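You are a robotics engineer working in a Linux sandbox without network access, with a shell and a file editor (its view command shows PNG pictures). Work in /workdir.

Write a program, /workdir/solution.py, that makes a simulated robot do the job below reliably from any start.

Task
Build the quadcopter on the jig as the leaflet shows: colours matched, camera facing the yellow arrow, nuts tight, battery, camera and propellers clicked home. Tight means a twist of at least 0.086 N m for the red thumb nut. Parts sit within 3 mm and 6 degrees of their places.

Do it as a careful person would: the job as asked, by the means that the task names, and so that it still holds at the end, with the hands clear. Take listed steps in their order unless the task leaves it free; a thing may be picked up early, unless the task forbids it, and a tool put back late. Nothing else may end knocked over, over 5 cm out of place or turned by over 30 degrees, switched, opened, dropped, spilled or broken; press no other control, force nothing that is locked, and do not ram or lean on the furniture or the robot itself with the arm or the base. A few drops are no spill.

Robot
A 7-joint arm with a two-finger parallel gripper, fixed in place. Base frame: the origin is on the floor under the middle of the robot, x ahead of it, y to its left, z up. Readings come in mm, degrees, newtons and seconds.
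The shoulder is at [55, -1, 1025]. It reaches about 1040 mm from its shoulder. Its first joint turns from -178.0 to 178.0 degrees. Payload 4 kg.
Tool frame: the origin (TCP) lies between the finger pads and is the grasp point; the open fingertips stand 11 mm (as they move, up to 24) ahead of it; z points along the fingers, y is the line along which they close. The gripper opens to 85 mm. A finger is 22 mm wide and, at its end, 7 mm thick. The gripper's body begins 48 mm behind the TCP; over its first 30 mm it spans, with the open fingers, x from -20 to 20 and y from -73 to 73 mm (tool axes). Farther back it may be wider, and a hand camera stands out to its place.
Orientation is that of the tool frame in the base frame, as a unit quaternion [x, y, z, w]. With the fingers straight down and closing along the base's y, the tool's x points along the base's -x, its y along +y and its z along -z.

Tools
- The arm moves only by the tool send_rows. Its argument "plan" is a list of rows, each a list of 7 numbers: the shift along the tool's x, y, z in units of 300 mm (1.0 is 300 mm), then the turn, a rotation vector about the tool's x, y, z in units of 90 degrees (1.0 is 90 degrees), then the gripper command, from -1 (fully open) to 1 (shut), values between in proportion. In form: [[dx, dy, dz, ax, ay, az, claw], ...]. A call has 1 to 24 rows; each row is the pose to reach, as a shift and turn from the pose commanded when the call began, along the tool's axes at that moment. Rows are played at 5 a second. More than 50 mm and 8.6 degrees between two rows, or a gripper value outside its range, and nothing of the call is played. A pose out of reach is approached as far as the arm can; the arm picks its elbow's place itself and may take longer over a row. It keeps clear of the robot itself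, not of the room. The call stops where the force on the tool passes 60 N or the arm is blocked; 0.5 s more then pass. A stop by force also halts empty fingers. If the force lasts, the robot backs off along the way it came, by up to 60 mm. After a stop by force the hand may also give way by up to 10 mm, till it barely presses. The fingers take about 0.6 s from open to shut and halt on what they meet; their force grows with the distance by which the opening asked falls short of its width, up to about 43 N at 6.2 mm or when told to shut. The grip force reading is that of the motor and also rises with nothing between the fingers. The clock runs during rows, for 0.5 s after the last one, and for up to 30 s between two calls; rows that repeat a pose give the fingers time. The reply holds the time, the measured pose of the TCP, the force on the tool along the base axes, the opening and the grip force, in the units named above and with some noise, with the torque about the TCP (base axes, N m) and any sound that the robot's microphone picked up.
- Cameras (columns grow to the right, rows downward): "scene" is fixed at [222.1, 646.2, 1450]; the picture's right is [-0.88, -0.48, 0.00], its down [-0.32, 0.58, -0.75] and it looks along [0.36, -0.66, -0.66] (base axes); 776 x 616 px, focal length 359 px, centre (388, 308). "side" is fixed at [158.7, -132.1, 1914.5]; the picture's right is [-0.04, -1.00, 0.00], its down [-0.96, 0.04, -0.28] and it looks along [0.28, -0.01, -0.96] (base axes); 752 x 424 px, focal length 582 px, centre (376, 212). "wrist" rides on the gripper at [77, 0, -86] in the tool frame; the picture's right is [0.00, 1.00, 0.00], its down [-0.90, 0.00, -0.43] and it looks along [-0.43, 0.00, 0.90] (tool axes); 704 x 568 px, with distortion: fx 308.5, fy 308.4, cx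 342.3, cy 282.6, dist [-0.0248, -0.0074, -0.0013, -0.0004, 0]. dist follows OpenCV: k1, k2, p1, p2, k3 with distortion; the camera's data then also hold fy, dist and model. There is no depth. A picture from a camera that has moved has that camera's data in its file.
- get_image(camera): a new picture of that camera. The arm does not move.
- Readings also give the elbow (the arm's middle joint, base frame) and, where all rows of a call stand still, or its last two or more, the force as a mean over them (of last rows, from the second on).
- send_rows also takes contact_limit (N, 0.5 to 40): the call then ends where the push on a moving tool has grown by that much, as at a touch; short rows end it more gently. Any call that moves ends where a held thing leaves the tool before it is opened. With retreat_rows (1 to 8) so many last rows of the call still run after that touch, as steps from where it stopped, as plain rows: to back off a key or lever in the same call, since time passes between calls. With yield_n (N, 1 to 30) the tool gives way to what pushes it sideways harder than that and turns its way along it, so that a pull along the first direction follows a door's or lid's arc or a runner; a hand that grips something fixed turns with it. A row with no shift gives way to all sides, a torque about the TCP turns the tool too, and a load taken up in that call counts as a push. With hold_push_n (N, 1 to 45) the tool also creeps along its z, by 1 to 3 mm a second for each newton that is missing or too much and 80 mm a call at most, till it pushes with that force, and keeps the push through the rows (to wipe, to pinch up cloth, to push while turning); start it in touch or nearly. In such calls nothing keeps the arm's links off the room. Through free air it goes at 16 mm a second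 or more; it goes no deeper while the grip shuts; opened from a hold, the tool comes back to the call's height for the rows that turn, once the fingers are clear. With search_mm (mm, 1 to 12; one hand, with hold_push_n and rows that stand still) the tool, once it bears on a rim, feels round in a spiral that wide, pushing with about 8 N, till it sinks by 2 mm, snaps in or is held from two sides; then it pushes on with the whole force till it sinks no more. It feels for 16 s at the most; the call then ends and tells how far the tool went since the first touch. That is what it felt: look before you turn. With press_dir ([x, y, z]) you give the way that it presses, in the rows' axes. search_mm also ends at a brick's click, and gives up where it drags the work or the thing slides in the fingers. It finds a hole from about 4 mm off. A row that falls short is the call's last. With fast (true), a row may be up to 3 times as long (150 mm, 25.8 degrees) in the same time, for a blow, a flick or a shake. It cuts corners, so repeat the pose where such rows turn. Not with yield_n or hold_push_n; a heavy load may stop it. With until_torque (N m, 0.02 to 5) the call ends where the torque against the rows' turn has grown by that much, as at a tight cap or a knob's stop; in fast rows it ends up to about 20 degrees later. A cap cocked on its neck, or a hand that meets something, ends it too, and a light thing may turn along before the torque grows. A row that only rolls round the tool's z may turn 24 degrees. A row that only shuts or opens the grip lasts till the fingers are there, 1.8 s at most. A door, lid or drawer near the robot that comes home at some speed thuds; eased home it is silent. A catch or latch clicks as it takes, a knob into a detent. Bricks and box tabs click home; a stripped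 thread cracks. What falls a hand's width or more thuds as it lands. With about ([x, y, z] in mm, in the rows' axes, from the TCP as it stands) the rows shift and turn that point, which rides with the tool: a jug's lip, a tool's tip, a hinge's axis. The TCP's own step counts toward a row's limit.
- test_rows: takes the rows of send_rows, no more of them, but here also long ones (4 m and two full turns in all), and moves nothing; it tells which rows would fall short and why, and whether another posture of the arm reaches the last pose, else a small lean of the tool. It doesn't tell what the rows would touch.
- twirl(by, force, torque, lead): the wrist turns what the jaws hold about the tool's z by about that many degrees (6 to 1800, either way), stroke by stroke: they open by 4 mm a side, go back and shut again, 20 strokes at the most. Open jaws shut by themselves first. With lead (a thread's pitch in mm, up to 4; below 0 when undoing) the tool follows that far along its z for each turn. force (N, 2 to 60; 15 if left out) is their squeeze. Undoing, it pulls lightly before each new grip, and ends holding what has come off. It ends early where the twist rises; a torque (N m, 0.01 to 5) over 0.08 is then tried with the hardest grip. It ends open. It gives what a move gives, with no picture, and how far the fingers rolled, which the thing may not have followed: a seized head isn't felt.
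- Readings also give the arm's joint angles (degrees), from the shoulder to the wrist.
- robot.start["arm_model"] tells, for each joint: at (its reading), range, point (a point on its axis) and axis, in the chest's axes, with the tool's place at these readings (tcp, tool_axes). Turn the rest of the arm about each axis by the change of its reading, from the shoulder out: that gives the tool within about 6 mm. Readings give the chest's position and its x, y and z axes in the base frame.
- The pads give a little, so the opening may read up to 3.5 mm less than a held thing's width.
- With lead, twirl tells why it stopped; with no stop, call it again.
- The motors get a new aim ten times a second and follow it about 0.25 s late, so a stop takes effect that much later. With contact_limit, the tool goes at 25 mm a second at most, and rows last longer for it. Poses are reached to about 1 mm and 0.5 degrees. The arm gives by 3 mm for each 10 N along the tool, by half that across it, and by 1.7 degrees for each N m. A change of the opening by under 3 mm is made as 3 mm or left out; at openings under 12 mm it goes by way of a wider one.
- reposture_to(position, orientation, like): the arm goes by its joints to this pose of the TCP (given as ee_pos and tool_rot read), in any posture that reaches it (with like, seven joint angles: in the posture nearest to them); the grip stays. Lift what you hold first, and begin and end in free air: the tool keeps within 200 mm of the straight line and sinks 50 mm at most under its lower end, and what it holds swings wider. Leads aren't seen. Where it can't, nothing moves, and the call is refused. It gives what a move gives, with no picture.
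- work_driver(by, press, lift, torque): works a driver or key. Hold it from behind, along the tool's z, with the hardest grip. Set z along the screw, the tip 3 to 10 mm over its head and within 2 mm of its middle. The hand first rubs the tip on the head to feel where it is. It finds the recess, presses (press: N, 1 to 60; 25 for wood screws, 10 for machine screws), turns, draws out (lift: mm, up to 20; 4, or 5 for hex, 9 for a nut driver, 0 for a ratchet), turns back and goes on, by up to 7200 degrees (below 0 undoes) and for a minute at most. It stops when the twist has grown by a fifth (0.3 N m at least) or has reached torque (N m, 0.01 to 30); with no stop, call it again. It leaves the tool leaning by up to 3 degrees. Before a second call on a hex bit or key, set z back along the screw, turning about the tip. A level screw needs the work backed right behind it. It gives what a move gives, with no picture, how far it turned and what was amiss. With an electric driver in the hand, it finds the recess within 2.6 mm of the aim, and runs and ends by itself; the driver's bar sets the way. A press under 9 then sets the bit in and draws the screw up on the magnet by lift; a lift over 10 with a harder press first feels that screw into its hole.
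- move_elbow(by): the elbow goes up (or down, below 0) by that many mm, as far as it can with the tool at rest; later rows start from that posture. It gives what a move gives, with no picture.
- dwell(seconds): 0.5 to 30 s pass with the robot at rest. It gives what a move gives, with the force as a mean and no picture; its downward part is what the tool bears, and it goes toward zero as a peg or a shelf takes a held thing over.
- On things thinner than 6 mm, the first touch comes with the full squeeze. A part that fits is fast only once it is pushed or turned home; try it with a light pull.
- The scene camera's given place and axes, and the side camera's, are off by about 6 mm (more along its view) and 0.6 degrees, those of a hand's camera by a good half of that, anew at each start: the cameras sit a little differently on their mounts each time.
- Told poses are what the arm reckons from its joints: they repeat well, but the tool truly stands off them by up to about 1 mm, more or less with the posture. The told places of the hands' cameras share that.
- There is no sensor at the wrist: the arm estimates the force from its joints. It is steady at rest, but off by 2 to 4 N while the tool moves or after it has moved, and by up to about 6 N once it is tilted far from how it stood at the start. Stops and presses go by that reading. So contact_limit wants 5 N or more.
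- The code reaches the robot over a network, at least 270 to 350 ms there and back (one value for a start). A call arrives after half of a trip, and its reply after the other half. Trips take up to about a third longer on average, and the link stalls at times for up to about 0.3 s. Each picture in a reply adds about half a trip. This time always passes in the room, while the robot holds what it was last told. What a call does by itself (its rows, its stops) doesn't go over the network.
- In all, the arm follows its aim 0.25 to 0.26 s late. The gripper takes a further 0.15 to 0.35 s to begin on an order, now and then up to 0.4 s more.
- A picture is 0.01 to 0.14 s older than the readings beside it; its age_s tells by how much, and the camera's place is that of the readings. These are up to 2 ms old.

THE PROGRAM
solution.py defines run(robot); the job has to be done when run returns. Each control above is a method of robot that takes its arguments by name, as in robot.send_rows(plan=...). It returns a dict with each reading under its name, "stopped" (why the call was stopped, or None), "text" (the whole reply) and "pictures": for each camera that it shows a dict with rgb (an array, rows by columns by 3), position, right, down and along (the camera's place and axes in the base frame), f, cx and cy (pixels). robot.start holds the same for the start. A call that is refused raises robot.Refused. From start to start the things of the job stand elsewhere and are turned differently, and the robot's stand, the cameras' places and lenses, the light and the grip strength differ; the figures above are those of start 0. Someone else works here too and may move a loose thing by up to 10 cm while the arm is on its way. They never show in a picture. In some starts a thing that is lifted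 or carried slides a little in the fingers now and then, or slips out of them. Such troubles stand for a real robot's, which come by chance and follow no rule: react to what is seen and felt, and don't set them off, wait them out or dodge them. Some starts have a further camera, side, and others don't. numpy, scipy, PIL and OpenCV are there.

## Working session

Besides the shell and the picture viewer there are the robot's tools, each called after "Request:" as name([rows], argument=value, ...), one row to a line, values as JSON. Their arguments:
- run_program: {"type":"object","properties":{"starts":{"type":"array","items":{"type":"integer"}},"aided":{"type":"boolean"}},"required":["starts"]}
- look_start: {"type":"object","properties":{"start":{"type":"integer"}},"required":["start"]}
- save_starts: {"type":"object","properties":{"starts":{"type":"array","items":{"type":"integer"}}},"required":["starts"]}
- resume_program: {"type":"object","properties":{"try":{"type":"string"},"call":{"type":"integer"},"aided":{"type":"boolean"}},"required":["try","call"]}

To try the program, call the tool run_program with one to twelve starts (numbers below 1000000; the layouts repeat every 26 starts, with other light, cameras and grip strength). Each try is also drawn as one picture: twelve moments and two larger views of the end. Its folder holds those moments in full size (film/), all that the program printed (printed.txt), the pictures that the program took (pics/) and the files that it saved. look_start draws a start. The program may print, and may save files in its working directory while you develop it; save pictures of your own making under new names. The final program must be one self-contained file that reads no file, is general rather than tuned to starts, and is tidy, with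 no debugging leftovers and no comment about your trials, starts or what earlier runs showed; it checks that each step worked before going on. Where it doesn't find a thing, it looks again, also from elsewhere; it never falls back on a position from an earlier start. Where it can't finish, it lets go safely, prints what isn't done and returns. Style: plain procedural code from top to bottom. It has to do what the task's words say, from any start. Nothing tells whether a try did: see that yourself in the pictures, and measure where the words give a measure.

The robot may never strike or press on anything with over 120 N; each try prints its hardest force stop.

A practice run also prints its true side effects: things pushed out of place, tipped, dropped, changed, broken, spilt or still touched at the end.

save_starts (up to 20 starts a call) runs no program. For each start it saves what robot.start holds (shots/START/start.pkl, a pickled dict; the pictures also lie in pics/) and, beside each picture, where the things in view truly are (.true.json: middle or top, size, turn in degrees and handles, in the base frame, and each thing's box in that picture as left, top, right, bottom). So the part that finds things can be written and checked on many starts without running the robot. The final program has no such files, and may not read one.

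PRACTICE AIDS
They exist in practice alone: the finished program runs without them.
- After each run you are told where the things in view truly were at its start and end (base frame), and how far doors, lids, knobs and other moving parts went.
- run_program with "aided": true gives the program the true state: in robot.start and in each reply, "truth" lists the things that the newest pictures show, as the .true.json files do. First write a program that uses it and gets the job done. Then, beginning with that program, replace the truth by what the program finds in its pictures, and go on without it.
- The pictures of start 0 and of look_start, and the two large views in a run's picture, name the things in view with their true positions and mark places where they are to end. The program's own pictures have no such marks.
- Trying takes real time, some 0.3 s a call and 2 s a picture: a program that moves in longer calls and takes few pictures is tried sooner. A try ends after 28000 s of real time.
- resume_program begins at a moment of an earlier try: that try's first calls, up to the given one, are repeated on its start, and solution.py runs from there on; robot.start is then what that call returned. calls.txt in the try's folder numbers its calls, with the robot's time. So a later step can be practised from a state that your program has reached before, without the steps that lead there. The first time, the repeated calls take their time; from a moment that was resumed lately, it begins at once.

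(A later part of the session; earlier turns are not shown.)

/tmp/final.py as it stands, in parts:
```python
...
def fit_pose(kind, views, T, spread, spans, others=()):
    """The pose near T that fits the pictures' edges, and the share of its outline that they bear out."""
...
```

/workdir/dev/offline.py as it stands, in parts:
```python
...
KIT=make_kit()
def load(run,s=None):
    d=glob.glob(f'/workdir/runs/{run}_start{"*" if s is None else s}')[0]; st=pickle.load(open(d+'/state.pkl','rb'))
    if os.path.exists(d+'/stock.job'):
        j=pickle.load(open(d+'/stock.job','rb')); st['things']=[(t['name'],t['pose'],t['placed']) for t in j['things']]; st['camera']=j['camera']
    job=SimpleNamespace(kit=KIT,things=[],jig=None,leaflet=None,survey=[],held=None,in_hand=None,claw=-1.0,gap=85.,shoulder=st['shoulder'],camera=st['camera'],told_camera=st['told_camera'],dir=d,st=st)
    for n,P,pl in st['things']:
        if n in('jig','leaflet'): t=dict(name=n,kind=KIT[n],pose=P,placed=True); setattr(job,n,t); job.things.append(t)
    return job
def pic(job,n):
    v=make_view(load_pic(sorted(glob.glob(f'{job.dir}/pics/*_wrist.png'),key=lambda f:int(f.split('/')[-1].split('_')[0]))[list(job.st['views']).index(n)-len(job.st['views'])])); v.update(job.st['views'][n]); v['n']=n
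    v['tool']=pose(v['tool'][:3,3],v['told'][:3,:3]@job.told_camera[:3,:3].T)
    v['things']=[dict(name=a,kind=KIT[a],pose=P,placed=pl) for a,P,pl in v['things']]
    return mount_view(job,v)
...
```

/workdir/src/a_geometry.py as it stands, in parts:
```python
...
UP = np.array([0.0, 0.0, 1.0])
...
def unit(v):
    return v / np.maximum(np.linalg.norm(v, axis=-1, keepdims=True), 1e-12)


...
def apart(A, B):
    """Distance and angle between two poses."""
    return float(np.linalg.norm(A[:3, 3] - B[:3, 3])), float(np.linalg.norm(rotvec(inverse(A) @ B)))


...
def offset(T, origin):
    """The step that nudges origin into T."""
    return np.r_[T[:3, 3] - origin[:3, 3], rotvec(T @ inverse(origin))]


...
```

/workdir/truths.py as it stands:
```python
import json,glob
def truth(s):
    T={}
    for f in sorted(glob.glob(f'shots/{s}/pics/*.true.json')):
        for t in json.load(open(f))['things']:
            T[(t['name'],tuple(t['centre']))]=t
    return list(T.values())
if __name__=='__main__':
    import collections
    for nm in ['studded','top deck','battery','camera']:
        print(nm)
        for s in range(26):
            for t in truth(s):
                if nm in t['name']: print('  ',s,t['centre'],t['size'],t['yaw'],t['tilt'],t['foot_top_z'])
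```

```bash
cd /workdir && cat > dev/t_b.py <<'E'
from offline import *
for run,s in (('032',168),('032',166),('032',157),('032',158),('032',172),('031',160),('031',169)):
    job=load(run,s); ns=list(job.st['views']); R=[]
    for n in ns:
        if n+2 not in ns or n<50: continue
        w=[job.st['views'][k] for k in (n,n+2)]
        if any(v['held'] or apart(v['tool'],job.jig['pose'])[0]>220 for v in w) or abs(apart(w[0]['tool'],w[1]['tool'])[0]-110)>5: continue
        vs=[pic(job,n),pic(job,n+2)]
        rest=[t for t in vs[0]['things'] if t['pose'] is not None and t['name']!='jig']
        f=[fit_pose(KIT['jig'],[v],job.jig['pose'],(2,2,.02,.005,.005,.05),(6,4,2,2),rest) for v in vs]
        if min(x[1] for x in f)<.4: continue
        e=(f[0][0]-f[1][0])[:3,3]; b=unit((vs[0]['tool']-vs[1]['tool'])[:3,3])
        R.append((e@b,e@np.cross(UP,b)))
        if len(R)>13: break
    R=np.array(R); print(s,'along',R[:,0].mean().round(2),R[:,0].std().round(2),'perp',R[:,1].round(1),(job.camera-job.told_camera)[:3,3],offset(job.camera,job.told_camera)[3:],flush=True)
E
timeout 550 python dev/t_b.py
```

```text
168 along 0.84 0.49 perp [-0.3 -0.5 -0.4 -1.8 -2.1 -1.1 -3.1 -0.3 -1.3 -0.2 -1.  -1.3 -1.5 -0.9] [ 1.77 -0.63 -0.07] [-0.09 -0.07 -0.17]
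166 along 0.66 0.33 perp [-0.6 -0.8 -0.3 -0.4 -0.6 -0.  -0.6 -0.3 -0.5 -0.9 -1.  -0.9 -0.8 -1. ] [-1.25  1.67  2.77] [ 0.02 -0.45 -0.33]
157 along 0.73 0.38 perp [ 0.5  0.4  0.3  0.2  0.1  0.8  0.3  0.   0.2 -0.1  0.4 -0.1 -0.   0. ] [2.02 3.66 4.26] [-0.   -0.18 -0.11]
158 along 0.7 0.39 perp [-0.2 -0.6 -0.5  0.  -1.  -0.2 -0.9 -0.8 -0.4  0.1 -0.9 -0.5  0.5 -0.5] [-1.49  0.18 -3.03] [-0.24  0.24  0.01]
172 along 0.74 0.44 perp [ 0.1 -0.   0.   0.2 -0.1 -0.4  0.4 -0.   0.1  0. ] [ 2.33  2.88 -2.29] [-0.18 -0.15 -0.29]
160 along 0.72 0.45 perp [-0.2  0.   0.2 -0.6 -0.4  0.2 -0.2  0.   0.  -0.7  0.  -0.3 -0.1  0.2] [1.11 3.58 0.28] [ 0.08 -0.32 -0.19]
169 along 0.75 0.37 perp [ 0.4  0.7  0.7 -0.2 -0.4  0.6  0.1  1.4 -0.1 -0.3 -0.2  0.4 -0.1 -0.1] [-0.02  1.32 -2.62] [-0.19 -0.31  0.01]
```

```bash
cd /workdir && wc -l src/* && ls dev && ls -d */ | head -60
```

```text
  163 src/a_geometry.py
  120 src/b_shapes.py
  189 src/c_fitting.py
   86 src/d_kit.py
  162 src/e_finding.py
  257 src/f_motion.py
  125 src/g_looking.py
  177 src/h_planning.py
  275 src/i_handling.py
  264 src/j_job.py
 1818 total
__pycache__
crops.py
deck005.npy
devfit.py
dry.py
dry_moved.txt
explore.py
hooks.py
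inh.py
io_.py
jig005.npy
jig_1.npy
jig_10.npy
jig_14.npy
jig_15.npy
jig_20.npy
jig_22.npy
jig_24.npy
jig_3.npy
jig_5.npy
jig_7.npy
jig_8.npy
jig_9.npy
layouts.py
lg.py
m_common.py
m_hand.py
m_jig.py
m_leaf.py
m_parts.py
m_plate.py
mount005.npy
multi.py
offline.py
ortho.py
plate005.npy
props.py
r_bat.py
r_drops.py
r_first.py
r_nut.py
r_nut2.py
r_nut3.py
r_nutlook.py
r_survey.py
r_test.py
r_unwind.py
show.py
smoke.py
solution_018.py
solution_019.py
solution_023.py
solution_024.py
solution_031.py
solution_032.py
src_026
t_a.py
t_b.py
t_bias.py
t_env.py
t_find.py
t_flip.py
t_inhand.py
t_jig.py
t_loc.py
t_maps.py
t_plan.py
t_prop.py
t_route.py
t_topple.py
things_0.pkl
things_10.pkl
things_14.pkl
things_15.pkl
things_16.pkl
things_25.pkl
things_4.pkl
things_9.pkl
track.py
zerr.py
zerr2.py
dev/
pics/
runs/
shots/
src/
start0/
view/
```

```bash
cd /workdir && cat src/e_finding.py src/g_looking.py
```

```text
# ---------------------------------------------------------------- finding things in pictures

PRINTED = {"blue": 35, "wood": 13}  # paints that bear print, and its width in pixels


def cover(view, mask, solids, T, margin):
    """Marks where these solids show at pose T (camera frame)."""
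    for corners, _ in solids:
        points = apply(T, corners)
        ahead, behind = points[points[:, 2] > 25], points[points[:, 2] <= 25]
        if len(ahead):
            cuts = [a + (b - a) * (a[2] - 25) / (a[2] - b[2]) for a in ahead for b in behind]
            hull = cv2.convexHull(np.int32(project(view, np.array(list(ahead) + cuts)).round()))
            cv2.fillConvexPoly(mask, hull, 1)
            cv2.polylines(mask, [hull], True, 1, 2 * margin + 1)


def paint_map(view, paint, others=()):
    """How well each pixel suits a paint that none of the other things accounts for; nan where hidden."""
    if paint not in view["paints"]:
        if paint == "rim":
            grey = cv2.GaussianBlur(view["rgb"].mean(axis=2), (0, 0), 0.8)
            values = np.minimum(np.hypot(*np.gradient(grey)) / 0.03, 1)
        else:
            values = likeness(view["rgb"], paint)
        if paint in PRINTED:
            values = cv2.morphologyEx(values, cv2.MORPH_CLOSE, np.ones((PRINTED[paint],) * 2))
        view["paints"][paint] = np.uint8(255 * values)
    taken = np.zeros_like(view["hidden"])
    for other in others:
        solids = [s for s in other["kind"]["shape"]["solids"] if s[1] == paint or (paint == "black" and s[1] in ("grey", "dark"))]
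        cover(view, taken, solids, inverse(view["pose"]) @ other["pose"], 2)
    values = np.float32(view["paints"][paint] * (1 - taken)) / 255
    values[view["hidden"] > 0] = np.nan
    values[[0, -1]] = values[:, [0, -1]] = np.nan
    return values


def shown(views, maps, points):
    """The mean of the maps at these places, the nearer pictures counting more; nan where none shows them."""
    total, weights = np.zeros(points.shape[:-1], np.float32), np.zeros(points.shape[:-1], np.float32)
    for view, values in zip(views, maps):
        T = np.float32(inverse(view["pose"]))
        local = np.float32(points) @ T[:3, :3].T + T[:3, 3]
        value = sample(values, project(view, local))
        weight = np.where(np.isnan(value), 0, (400 / np.linalg.norm(local, axis=-1)) ** 4)
        total += np.nan_to_num(value) * weight
        weights += weight
    return total / np.where(weights > 0.03, weights, np.nan)


def colour_scores(views, maps, probes, poses):
    """From 0 to 1 for each pose: every paint is where it should be and not beside it."""
    scores = np.ones(len(poses))
    for paint, inside, beside in probes:
        points = np.vstack([inside, beside]) @ poses[:, :3, :3].transpose(0, 2, 1) + poses[:, None, :3, 3]
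        values = shown(views, maps[paint], points)
        seen = np.isfinite(values)
        on, off = (np.nansum(values[:, part], axis=1) / np.maximum(seen[:, part].sum(axis=1), 1 + least)
                   for part, least in ((slice(len(inside)), 0.7 * len(inside)), (slice(len(inside), None), 0)))
        scores *= np.maximum(on - 0.7 * off, 0.02) ** (1 / len(probes))
    return scores


def guesses(kind, lies, views, others, area, count):
    """So many likely poses for each way of lying, with the key paint over the area (points on the table), best first."""
    paints = {paint for lie in lies for paint, _, _ in lie["probes"]}
    maps = {paint: [paint_map(view, paint, others) for view in views] for paint in paints}
    best = []
    for lie in lies:
        marks = np.vstack([area + (height + lie["mark"][2]) * UP for height in kind["heights"]])
        suits = np.nan_to_num(shown(views, maps[kind["key"]], marks))
        marks = marks[suits > 0.35]
        turned = np.float32([turn(z=yaw) @ pose(-lie["mark"]) for yaw in lie["yaws"]])
        poses = np.repeat(turned[None], len(marks), axis=0)
        poses[..., :3, 3] += marks[:, None]
        poses = poses.reshape(-1, 4, 4)
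        for stride, keep in ((4, 3000), (1, 600)):
            probes = [(paint, inside[::stride], beside[::stride]) for paint, inside, beside in lie["probes"]]
            scores = np.concatenate([[]] + [colour_scores(views, maps, probes, poses[i:i + 2000])
                                            for i in range(0, len(poses), 2000)])
            order = np.argsort(-scores)[:keep]
            poses, scores = poses[order], scores[order]
        distinct = []
        for score, T in zip(scores, poses):
            if score < 0.2 or len(distinct) == count:
                break
            if not any(np.linalg.norm((T - U)[:3, 3]) < 4 + kind["shape"]["radius"] / 5 and T[:3, 1] @ U[:3, 1] > 0.95
                       for _, U in distinct):
                distinct.append((score, T))
        best += [(score, pose(T[:3, 3]) @ turn(z=heading(np.float64(T[:3, 0]))) @ lie["pose"]) for score, T in distinct]
    return sorted(best, key=lambda guess: -guess[0])


def fit_pose(kind, views, T, spread, spans, others=()):
    """The pose near T that fits the pictures' edges, and the share of its outline that they bear out."""
    shape = kind["shape"]
    near = [o for o in others
            if np.linalg.norm((o["pose"] - T)[:3, 3]) < o["kind"]["shape"]["radius"] + shape["radius"] + 30]
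    cameras = [inverse(view["pose"]) for view in views]
    blockers = [[(o["kind"]["shape"], camera @ o["pose"]) for o in near] for camera in cameras]
    x, support = fit_edges(lambda U, k: outline(views[k], shape, U, blockers[k]), views,
                           lambda x, k: cameras[k] @ nudged(T, x), spread, spans)
    return nudged(T, x), support


def best_views(views, point, count):
    """The nearest pictures that show a place."""
    seeing = [v for v in views if in_sight(v, project(v, apply(inverse(v["pose"]), [point])))[0]]
    return sorted(seeing, key=lambda v: np.linalg.norm(v["pose"][:3, 3] - point))[:count]


def patch(T, x0, x1, y0, y1, pitch):
    """A grid of points on the table, laid out along T's axes."""
    points = apply(T, np.stack(np.meshgrid(np.arange(x0, x1, pitch), np.arange(y0, y1, pitch), [0]), -1).reshape(-1, 3))
    points[:, 2] = TABLE
    return points


def levelled(kind, T):
    """The nearest pose in which the thing lies level, that way of lying, and how far T is tilted from it."""
    lie = max(kind["lies"], key=lambda lie: (T @ inverse(lie["pose"]))[2, 2])
    up = (T @ inverse(lie["pose"]))[:3, 2]
    tilt = angle_between(up, UP)
    return nudged(T, np.r_[0, 0, 0, unit(np.cross(up, UP)) * tilt]), lie, tilt


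def refine(kind, views, T, others, spans=(7, 4, 2, 2)):
    """Fits a pose freely, and takes the thing to lie level where that suits the pictures as well."""
    T, support = fit_pose(kind, views, T, (3, 3, 3, 4, 4, 4), spans, others)
    level, _, tilt = levelled(kind, T)
    if tilt < 15:
        level, level_support = fit_pose(kind, views, level, (2, 2, 2, 0.01, 0.01, 3), (3, 2, 2), others)
        if level_support > support - 0.04:
            return level, level_support
    return T, support


def settle(kind, views, T, others, heights):
    """A thing that lies level at about one of these heights is taken to lie just there."""
    level, _, tilt = levelled(kind, T)
    rise = min((TABLE + height - lowest(kind["shape"], level) for height in heights), key=abs)
    if tilt > 2.5 or abs(rise) > 2.3:
        return T
    return fit_pose(kind, views, lifted(level, rise), (1, 1, 0.005, 0.01, 0.01, 1), (4, 2, 2), others)[0]


def locate(kind, views, others, area, lies, expected=()):
    """The best pose of such a thing over the area and how well the edges bear it out; None if there is none."""
    best = (0.0, None, 0.0)
    for T in list(expected) + [guess[1] for guess in guesses(kind, lies, views, others, area, 6 if len(lies) == 1 else 3)]:
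        near = best_views(views, T[:3, 3], 3)
        T, support = refine(kind, near, T, others)
        _, lie, _ = levelled(kind, T)
        maps = {paint: [paint_map(view, paint, others) for view in near] for paint, _, _ in lie["probes"]}
        score = colour_scores(near, maps, lie["probes"], (T @ inverse(lie["pose"]))[None])[0]
        DEBUG.append((round(score, 2), round(support, 2), T))  #D
        afloat = np.abs(lowest(kind["shape"], T) - TABLE - np.array(kind["heights"])).min()
        merit = support * min(score + 0.3, 0.75) * (1 - min(0.015 * afloat ** 2, 0.15))
        if merit > best[0]:
            best = (merit, T, support)
    return best[1:]
# ---------------------------------------------------------------- looking

def mount_view(job, view):
    """Gives a picture its camera's place, and hides the hand and the leaflet in it."""
    view["pose"] = view["tool"] @ job.camera
    view["hidden"][:] = 0
    cover(view, view["hidden"], finger_solids(view["gap"]), inverse(job.camera), 4 if job.jig else 20)
    if job.leaflet:
        cover(view, view["hidden"], job.leaflet["kind"]["shape"]["solids"][:1], inverse(view["pose"]) @ job.leaflet["pose"], 4)
    return view


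def look(job):
    view = make_view(job.robot.get_image(camera="wrist")["pictures"]["wrist"])
    view["gap"], view["tool"] = job.gap, pose(job.tool[:3, 3], view["told"][:3, :3] @ job.told_camera[:3, :3].T)
    log_view(job, view)  #D
    return mount_view(job, view)


def viewpoint(job, point, far, lean, yaw=0.0, aside=0.0):
    """The tool's pose, leaning away from the shoulder, that has the point in the free part of the picture."""
    hand = turn(z=heading(point - job.shoulder)) @ turn(y=-lean) @ turn(z=yaw) @ turn(x=180)
    return pose(point) @ hand @ pose(-apply(job.camera, (aside, -0.15 * far, far)))


def look_from(job, poses):
    views = []
    for T in poses:
        travel(job, T)
        views.append(look(job))
    return views


def free_viewpoints(job, point, far, yaw=0.0, asides=(-55, 55)):
    """Places side by side from which the point can be seen, or none."""
    hand = hand_shape(round(job.gap))
    for more in (0, 40, 100):
        for lean in (12, 0, 25, -12, 38, 50):
            poses = [viewpoint(job, point, far + more, lean, yaw, aside) for aside in asides]
            if all(reachable(job, T) and lowest(hand, T) > TABLE + 50 and not in_the_way(hand, T, others(job), 15) for T in poses):
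                return sorted(poses, key=lambda T: apart(T, job.aim)[0])
    return []


def look_at(job, point, far=175.0, yaw=0.0):
    set_gap(job, OPEN)
    return look_from(job, free_viewpoints(job, point, far, yaw))


def survey(job, offset_angle):
    """Pictures of the whole table in front of the robot, a far row and a near row."""
    def spot(radius, bearing):
        return apply(pose(job.shoulder * (1, 1, 0)) @ turn(z=bearing + offset_angle), (radius, 0, TABLE))

    far = [viewpoint(job, spot(630, bearing), 380, 30) for bearing in range(-52, 100, 24)]
    near = [viewpoint(job, spot(390, bearing), 350, 8) for bearing in range(84, -60, -33)]
    poses = far + near if heading(job.aim[:3, 3]) < 20 else far[::-1] + near[::-1]
    return look_from(job, poses)


def calibrate(job, J):
    """Looks at the jig from all round, and fits its pose together with the camera's place on the hand."""
    stands = ((-125, 0), (-60, 0), (0, 32), (0, -8), (60, 0), (125, 0))
    poses = [viewpoint(job, J[:3, 3], 225, lean, yaw) for yaw, lean in stands]
    views = look_from(job, [T for T in poses if reachable(job, T, 0.5)])
    return fit_mount(job, J, views)


def fit_mount(job, J, views):
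    def place(x, k):
        return inverse(nudged(views[k]["tool"], x[12 + 6 * k:18 + 6 * k]) @ nudged(job.camera, x[6:12])) @ nudged(J, x[:6])

    spread = [5, 5, 0.1, 0.02, 0.02, 2] + [3, 3, 3, 0.4, 0.4, 0.4] + [0.3, 0.3, 0.3, 0.04, 0.04, 0.04] * len(views)
    x, support = fit_edges(lambda T, k: outline(views[k], job.kit["jig"]["shape"], T), views, place, spread, (14, 9, 5, 3, 2, 2))
    log("calibration", support, x[:12], np.abs(x[12:].reshape(-1, 6)).max(axis=0))  #D
    if support < 0.4:
        raise RuntimeError("the jig isn't seen well enough")
    job.camera = nudged(job.camera, x[6:12])
    return nudged(J, x[:6])


def find_jig(job, views):
    """The jig's pose, by its board and cradles. A part may hide the arrow, so bare wood at one end tells as much."""
    kind = job.kit["jig"]
    lie = dict(kind["lies"][0], probes=[probe for probe in kind["lies"][0]["probes"] if probe[0] != "yellow"])
    found = guesses(kind, [lie], views, [], patch(np.eye(4), 0, 900, -750, 750, 5), 1)
    if not found or found[0][0] < 0.5:
        raise RuntimeError("the jig isn't seen")
    near = best_views(views, found[0][1][:3, 3], 3)
    J, _ = fit_pose(kind, near, found[0][1], (9, 9, 0.1, 0.01, 0.01, 4), (8, 5, 3))
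    arrow = np.random.default_rng(0).dirichlet((2, 2, 2), 200) @ np.c_[ARROW, np.zeros(3)]
    maps = [paint_map(view, "yellow") - paint_map(view, "wood") for view in near]
    log("arrow", found[0][0], [np.nan_to_num(shown(near, maps, apply(T, arrow))).mean() for T in (J, J @ turn(z=180))])  #D
    return max((J, J @ turn(z=180)), key=lambda T: np.nan_to_num(shown(near, maps, apply(T, arrow))).sum())


def find_leaflet(job, views):
    kind = job.kit["leaflet"]
    facing = dict(kind["lies"][0], yaws=heading(job.bench[:3, 0]) + np.arange(150, 211, 2))
    found = guesses(kind, [facing], views, [job.jig], patch(job.bench, -350, 350, -480, -180, 7), 1)
    if not found or found[0][0] < 0.4:
        raise RuntimeError("the leaflet isn't seen")
    return fit_pose(kind, best_views(views, found[0][1][:3, 3], 3), found[0][1], (9, 9, 0.1, 0.01, 0.01, 4), (12, 8, 5, 3))[0]


def find_bench(job, views):
    """Finds the jig and the leaflet behind it. The bench's frame is the jig's, with y towards the robot."""
    J = calibrate(job, find_jig(job, views))
    job.bench = J if J[:3, 1] @ (job.shoulder - J[:3, 3]) > 0 else J @ turn(z=180)
    job.jig = {"name": "jig", "kind": job.kit["jig"], "pose": J, "placed": True}
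    L = find_leaflet(job, [mount_view(job, view) for view in views])
    job.leaflet = {"name": "leaflet", "kind": job.kit["leaflet"], "pose": L, "placed": True}
    job.things, job.survey = [job.jig, job.leaflet], [mount_view(job, view) for view in views]


def start_job(robot):
    start = robot.start
    joints = np.array(start["arm_model"]["point"]) + start["chest position"]
    job = SimpleNamespace(robot=robot, kit=make_kit(), things=[], jig=None, leaflet=None, survey=[], held=None, in_hand=None,
                          claw=-1.0, clicked=False, stirred=False, chance=np.random.default_rng(0),
                          shoulder=np.r_[joints[0, :2], joints[1, 2]])
    take_in(job, start)
    job.aim = job.tool
    job.camera = job.told_camera = inverse(job.tool) @ make_view(start["pictures"]["wrist"])["told"]
    return job
```

```bash
cd /workdir && cat src/i_handling.py
```

```text
# ---------------------------------------------------------------- keeping track of the loose things

SURE, SEEN = 0.5, 0.3  # shares of a thing's outline that lie on edges in the pictures
ANY_HEIGHT = (0, 9, 18, 27, 36)


def around(point, half, pitch=3.0):
    return patch(pose(point), -half, half, -half, half, pitch)


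def find(job, thing, views, area, expected=(), any_way=False):
    """Things lie upright, except for those that are at ease on their sides; once dropped, they lie any way on anything."""
    kind = dict(thing["kind"], heights=ANY_HEIGHT) if thing["dropped"] else thing["kind"]
    lies = kind["lies"][:None if any_way or thing["dropped"] or thing["name"] in ("camera", "nut") else 1]
    return locate(kind, views, others(job, thing), area, lies, expected)


def by_label(thing, views, T, rest):
    """The battery's pose, turned about its length so that its top is the face with print, or else one that doesn't show."""
    label = np.array([(x, y, 14) for x in range(-10, 11, 2) for y in range(-24, 25, 2)])

    def print_on(angle):
        U = T @ turn(y=angle)
        facing = [view for view in views if U[:3, 2] @ unit((view["pose"] - U)[:3, 3]) > 0.3]
        plain = shown(facing, [np.where(view["hidden"], np.nan, likeness(view["rgb"], "blue")) for view in facing], apply(U, label))
        log("label", angle, len(facing), 1 - np.nanmean(plain) if np.isfinite(plain).any() else None)  #D
        return 1 - np.nanmean(plain) if np.isfinite(plain).mean() > 0.5 else 0.25 - 0.01 * (angle % 180 > 0)

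    return refine(thing["kind"], views, T @ turn(y=max(range(0, 360, 90), key=print_on)), rest)[0]


def take_stock(job):
    """Finds all loose parts in the pictures of the whole table."""
    area = patch(job.bench, -590, 590, -360, 215, 3.5)
    loose = [thing for thing in job.things if not thing["placed"]]
    for thing in loose:
        thing["pose"] = None
    for thing in loose:
        T, support = find(job, thing, job.survey, area)
        log("stock", thing["name"], support, T is not None and T[:3, 3])  #D
        if support > SEEN:
            thing["pose"] = T


def next_part(job, name):
    """The loose part of this kind that lies nearest to the jig. Looks over the table again if none is known."""
    for offset_angle in (12, -6, None):
        known = [thing for thing in others(job) if thing["name"] == name and not thing["placed"]]
        if known:
            return min(known, key=lambda thing: apart(thing["pose"], job.jig["pose"])[0] * (not thing["dropped"]))
        if offset_angle is not None:
            set_gap(job, OPEN)
            job.survey = survey(job, offset_angle)
            take_stock(job)
    raise LookupError(f"no {name} is to be seen")


def check_neighbours(job, thing, views):
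    for other in others(job, thing):
        seeing = best_views(views, other["pose"][:3, 3], 3)
        if not other["placed"] and apart(other["pose"], thing["pose"])[0] < 150 and len(seeing) > 1:
            T, support = refine(other["kind"], seeing, other["pose"], others(job, other))
            if support < SEEN:
                T, support = find(job, other, views, around(other["pose"][:3, 3], 130))
            if support > SURE + 0.1:
                other["pose"] = T


def inspect(job, thing):
    """Measures where a loose thing lies from close by, and looks farther round if it isn't there."""
    for far, yaw, half in ((175, 0, 130), (175, 70, 130), (290, -60, 230), (175, 0, 130)):
        point = thing["pose"][:3, 3]
        views = look_at(job, point, far + thing["kind"]["shape"]["radius"] / 3, yaw)
        if not views:
            continue
        T, support = find(job, thing, views, around(point, 15, 2.0), [thing["pose"]])
        if support < SURE + 0.1:
            T, support = find(job, thing, views, around(point, half), [T] if support else [], True)
        log("inspect", thing["name"], support, T is not None and (offset(T, thing["pose"])[:3], T[:3, 3], T[:3, 2]))  #D
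        if support > SURE:
            shifted = apart(T, thing["pose"])[0]
            if thing["name"] == "battery":
                T = by_label(thing, views, T, others(job, thing))
            thing["pose"], thing["views"] = T, views
            if shifted < 45 and far < 200:
                check_neighbours(job, thing, views)
                return
    thing["pose"] = None
    raise RuntimeError(f"the {thing['name']} isn't where it was")


# ---------------------------------------------------------------- taking and putting down

def pick_up(job, thing, grip):
    kind, taking = thing["kind"], askew(grip)["tool"]
    thing["misses"] += 1
    thing["tried"].append(thing["pose"] @ taking)
    travel(job, thing["pose"] @ taking @ shift(z=-HOVER))
    view, rest = look(job), others(job, thing)
    T, _ = refine(kind, thing["views"] + [view], thing["pose"], rest, (3, 2, 2))
    T = settle(kind, thing["views"] + [view], T, rest, kind["heights"][:1 if thing["dropped"] else None])
    here, support = fit_pose(kind, [view], T, (1, 1, 0.005, 0.01, 0.01, 1), (5, 3, 2), rest)
    log("hover", thing["name"], support, offset(T, thing["pose"]), offset(here, T))  #D
    if support < SEEN or np.linalg.norm((here - thing["pose"])[:2, 3]) > 3:
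        raise RuntimeError(f"the {thing['name']} has moved")
    thing["pose"], thing["views"] = here, []
    at = lifted(here @ taking, max(TABLE + 0.6 - lowest(hand_shape(round(grip["gap"])), here @ taking), 0))
    set_gap(job, grip["open"])
    move(job, at @ shift(z=-HOVER + 2))
    short = feel_to(job, at)
    if job.reply["stopped"]:
        move(job, job.aim @ shift(z=-0.6))
    deep = short < min(2.0, grip["bite"] - LEAST_BITE)
    if deep:
        set_gap(job, 0)
    log("grip", thing["name"], short, job.gap, grip["gap"], offset(job.tool, at))  #D
    if not deep or not -4 < job.gap - grip["gap"] < 3 + grip["slack"]:
        let_go(job, max(job.gap + 5, grip["open"]))
        raise RuntimeError(f"no grip on the {thing['name']}")
    in_hand = inverse(job.tool) @ here @ (grip["skew"] if job.gap - grip["gap"] < 3 else UPRIGHT)
    job.held, job.grip, job.in_hand = thing, grip, shift(y=-apply(in_hand, grip["centre"])[1]) @ in_hand
    note_hold(job)
    if feel_to(job, lifted(job.aim, 14), 15) > 4:
        let_go(job, grip["open"])
        raise RuntimeError(f"the {thing['name']} is caught")
    thing["misses"] = 0
    move(job, lifted(job.aim, 16))


def let_go(job, gap):
    """Opens the fingers and draws them back."""
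    ease_off(job, 11.0)
    if job.held:
        job.held["pose"] = job.tool @ job.in_hand
        job.held = None
    set_gap(job, gap)
    draw_back(job)


def slid(job, step):
    """The held thing's pose in the tool frame after this step about the grip's middle."""
    pivot = pose(apply(job.as_taken, job.grip["centre"]))
    return nudged(pivot, step) @ inverse(pivot) @ job.as_taken


def note_hold(job):
    """Measures how the thing sits in the fingers, and notes its edges, by which a slide will show; None if it sits amiss."""
    view, shape, camera = look(job), job.held["kind"]["shape"], inverse(job.camera)
    job.as_taken, job.marks = job.in_hand, None

    def fit(swing, spans):
        return fit_edges(lambda T, k: outline(view, shape, T), [view], lambda x, k: camera @ slid(job, x),
                         (0.7, 0.1, 0.02, 0.03, 0.03, swing), spans)

    (step, support), swung = fit(0.5, (6, 4, 2, 2)), fit(3, (20, 14, 8, 4, 2, 2))
    log("hold", job.held["name"], support, step, swung)  #D
    if swung[1] > support + 0.12:
        step, support = swung
    if support > SEEN:
        job.in_hand = job.as_taken = slid(job, step)
        job.marks = as_seen(view, outline(view, shape, camera @ job.in_hand), camera @ job.in_hand)


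def see_in_hand(job, view):
    """Measures how far the thing has slid since it was taken. Returns whether it is still fit to be put in."""
    def fit(spread, spans):
        found = fit_edges(lambda T, k: job.marks, [view], lambda x, k: inverse(job.camera) @ slid(job, x), spread, spans)
        log("in hand", job.held["name"], found[1], found[0])  #D
        return found

    step, support = fit([0.001] * 6, (2,))
    for spans in ((4, 3, 2), (18, 12, 7, 4, 2, 2)):
        free_step, free_support = fit((1.5, 0.1, 3, 0.3, 5, 1), spans)
        if free_support > support + 0.12:
            step, support = free_step, free_support
    job.in_hand = slid(job, step)
    return support > 0.15 and np.linalg.norm(step[3:]) < 3.5 and job.grip["bite"] - step[2] > LEAST_BITE


def put_down(job, goal, gap=0.0):
    """Sets the held thing down on the table, or as near to it as the fingers get."""
    travel(job, lifted(goal @ inverse(job.in_hand), 25))
    see_in_hand(job, look(job))
    at = goal @ inverse(job.in_hand)
    move(job, lifted(at, 20))
    feel_to(job, lifted(at, TABLE - lowest(job.held["kind"]["shape"], goal) - 1.5))
    let_go(job, max(gap, job.grip["open"]))


def park(job):
    """Sets the held thing down on bare table, the way up that it is."""
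    thing, now = job.held, job.tool @ job.in_hand
    thing["pose"] = now
    for goal in sorted(parking_places(job, thing, levelled(thing["kind"], now)[1]), key=lambda T: apart(T, now)[1]):
        tool = goal @ inverse(job.in_hand)
        if reachable(job, tool) and reachable(job, lifted(tool, HOVER)):
            if not in_the_way(hand_shape(round(job.grip["open"])), tool, others(job, thing), 2):
                return put_down(job, goal)
    feel_to(job, lifted(job.aim, TABLE - lowest(thing["kind"]["shape"], now)))
    thing["dropped"] = True
    let_go(job, job.grip["open"])


def touch_top(job, at, gap):
    travel(job, at @ shift(z=-HOVER))
    set_gap(job, gap)
    move(job, lifted(at, 12))
    feel_to(job, lifted(at, -6))


def slide_away(job, thing):
    """Presses the shut fingertips on a thing that can't be taken where it lies, and draws it to a freer place."""
    thing["misses"] = 0
    plan = plan_slide(job, thing) if thing["dropped"] or lowest(thing["kind"]["shape"], thing["pose"]) < TABLE + 12 else None
    log("slide", thing["name"], plan and (plan[0][:3, 3], round(lean_of(plan[0])), plan[1][:3, 3]))  #D
    if plan is None:
        raise RuntimeError(f"there is no way to move the {thing['name']}")
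    at, way = plan
    touch_top(job, at, 0)
    press(job, 8)
    press(job, 8, line(job.aim, way @ job.aim, 6.0), contact_limit=15)
    thing["pose"], thing["dropped"] = pose((job.tool - at)[:3, 3] * (1, 1, 0)) @ thing["pose"], True
    play(job, line(job.aim, lifted(job.aim, 25)))


def set_aside(job, thing, depth=0):
    """Puts a thing on bare table, as near to upright as one grip allows."""
    kind, as_it_lies = thing["kind"], levelled(thing["kind"], thing["pose"])[1]
    better = sorted((lie for lie in kind["lies"] if lie["pose"][2, 2] > thing["pose"][2, 2] + 0.5), key=lambda lie: -lie["pose"][2, 2])
    for grips, lie in [(kind["grips"], lie) for lie in better + [as_it_lies]] + [(slanted(thing), as_it_lies)]:
        places = parking_places(job, thing, lie)
        for tilt, fall in ((0, 0), (15, 0), (15, 3), (15, 6)):
            goal = take(job, thing, grips, [on_edge(thing, T, tilt, fall) for T in places], depth)
            if goal is not None:
                return put_down(job, goal @ job.grip["tool"] @ job.in_hand if job.grip["slack"] else goal)
    slide_away(job, thing)


def turn_over(job, thing):
    """Stands a propeller on one tip, a little past the upright, and lets it tip over onto its other face.

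    Where the hand can't lean far enough along it, it is first laid so that it points at the robot."""
    kind, tip = thing["kind"], shift(thing["kind"]["shape"]["box"][1, 0])
    places = sorted(parking_places(job, thing, kind["lies"][0]), key=lambda T: abs(T[:3, 1] @ (T[:3, 3] - job.shoulder)))
    stood = [on_edge(thing, T @ tip @ turn(y=80) @ inverse(tip) @ turn(y=180), 0, 0) for T in places]
    goal = take(job, thing, kind["grips"], stood, 0, 70.0)
    if goal is None:
        goal = take(job, thing, kind["grips"], places[:4])
        return set_aside(job, thing) if goal is None else put_down(job, goal)
    put_down(job, goal, 60)
    thing["pose"], thing["dropped"], thing["upside down"] = pose((*goal[:2, 3], TABLE)), True, False


def take(job, thing, grips, goals, depth=0, steepest=56.0):
    """Picks a thing up so that it can go to one of the goals, and returns that goal; None if no grip suits."""
    if not grips or not goals:
        return None
    rest = others(job, thing)
    plan = plan_grip(job, thing, grips, goals, rest, steepest)
    blocker = over_it(thing, thing["pose"], rest, (4, 9, 15, 22, 30), -1.0)
    if plan:
        blocker = blocker or over_it(thing, plan[1], rest, (0, 10, 20), 3.0)
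    else:
        alone = plan_grip(job, thing, grips, goals, [t for t in rest if t["placed"]], steepest)
        if not alone:
            return None
        blocker = blocker or clash(thing, askew(alone[0]), thing["pose"], rest) or clash(thing, *alone, rest)
    if blocker and depth < 2:
        inspect(job, blocker)
        set_aside(job, blocker, depth + 1)
        raise RuntimeError(f"the {blocker['name']} was in the way")
    if not plan:
        return None
    pick_up(job, thing, plan[0])
    return plan[1]
```

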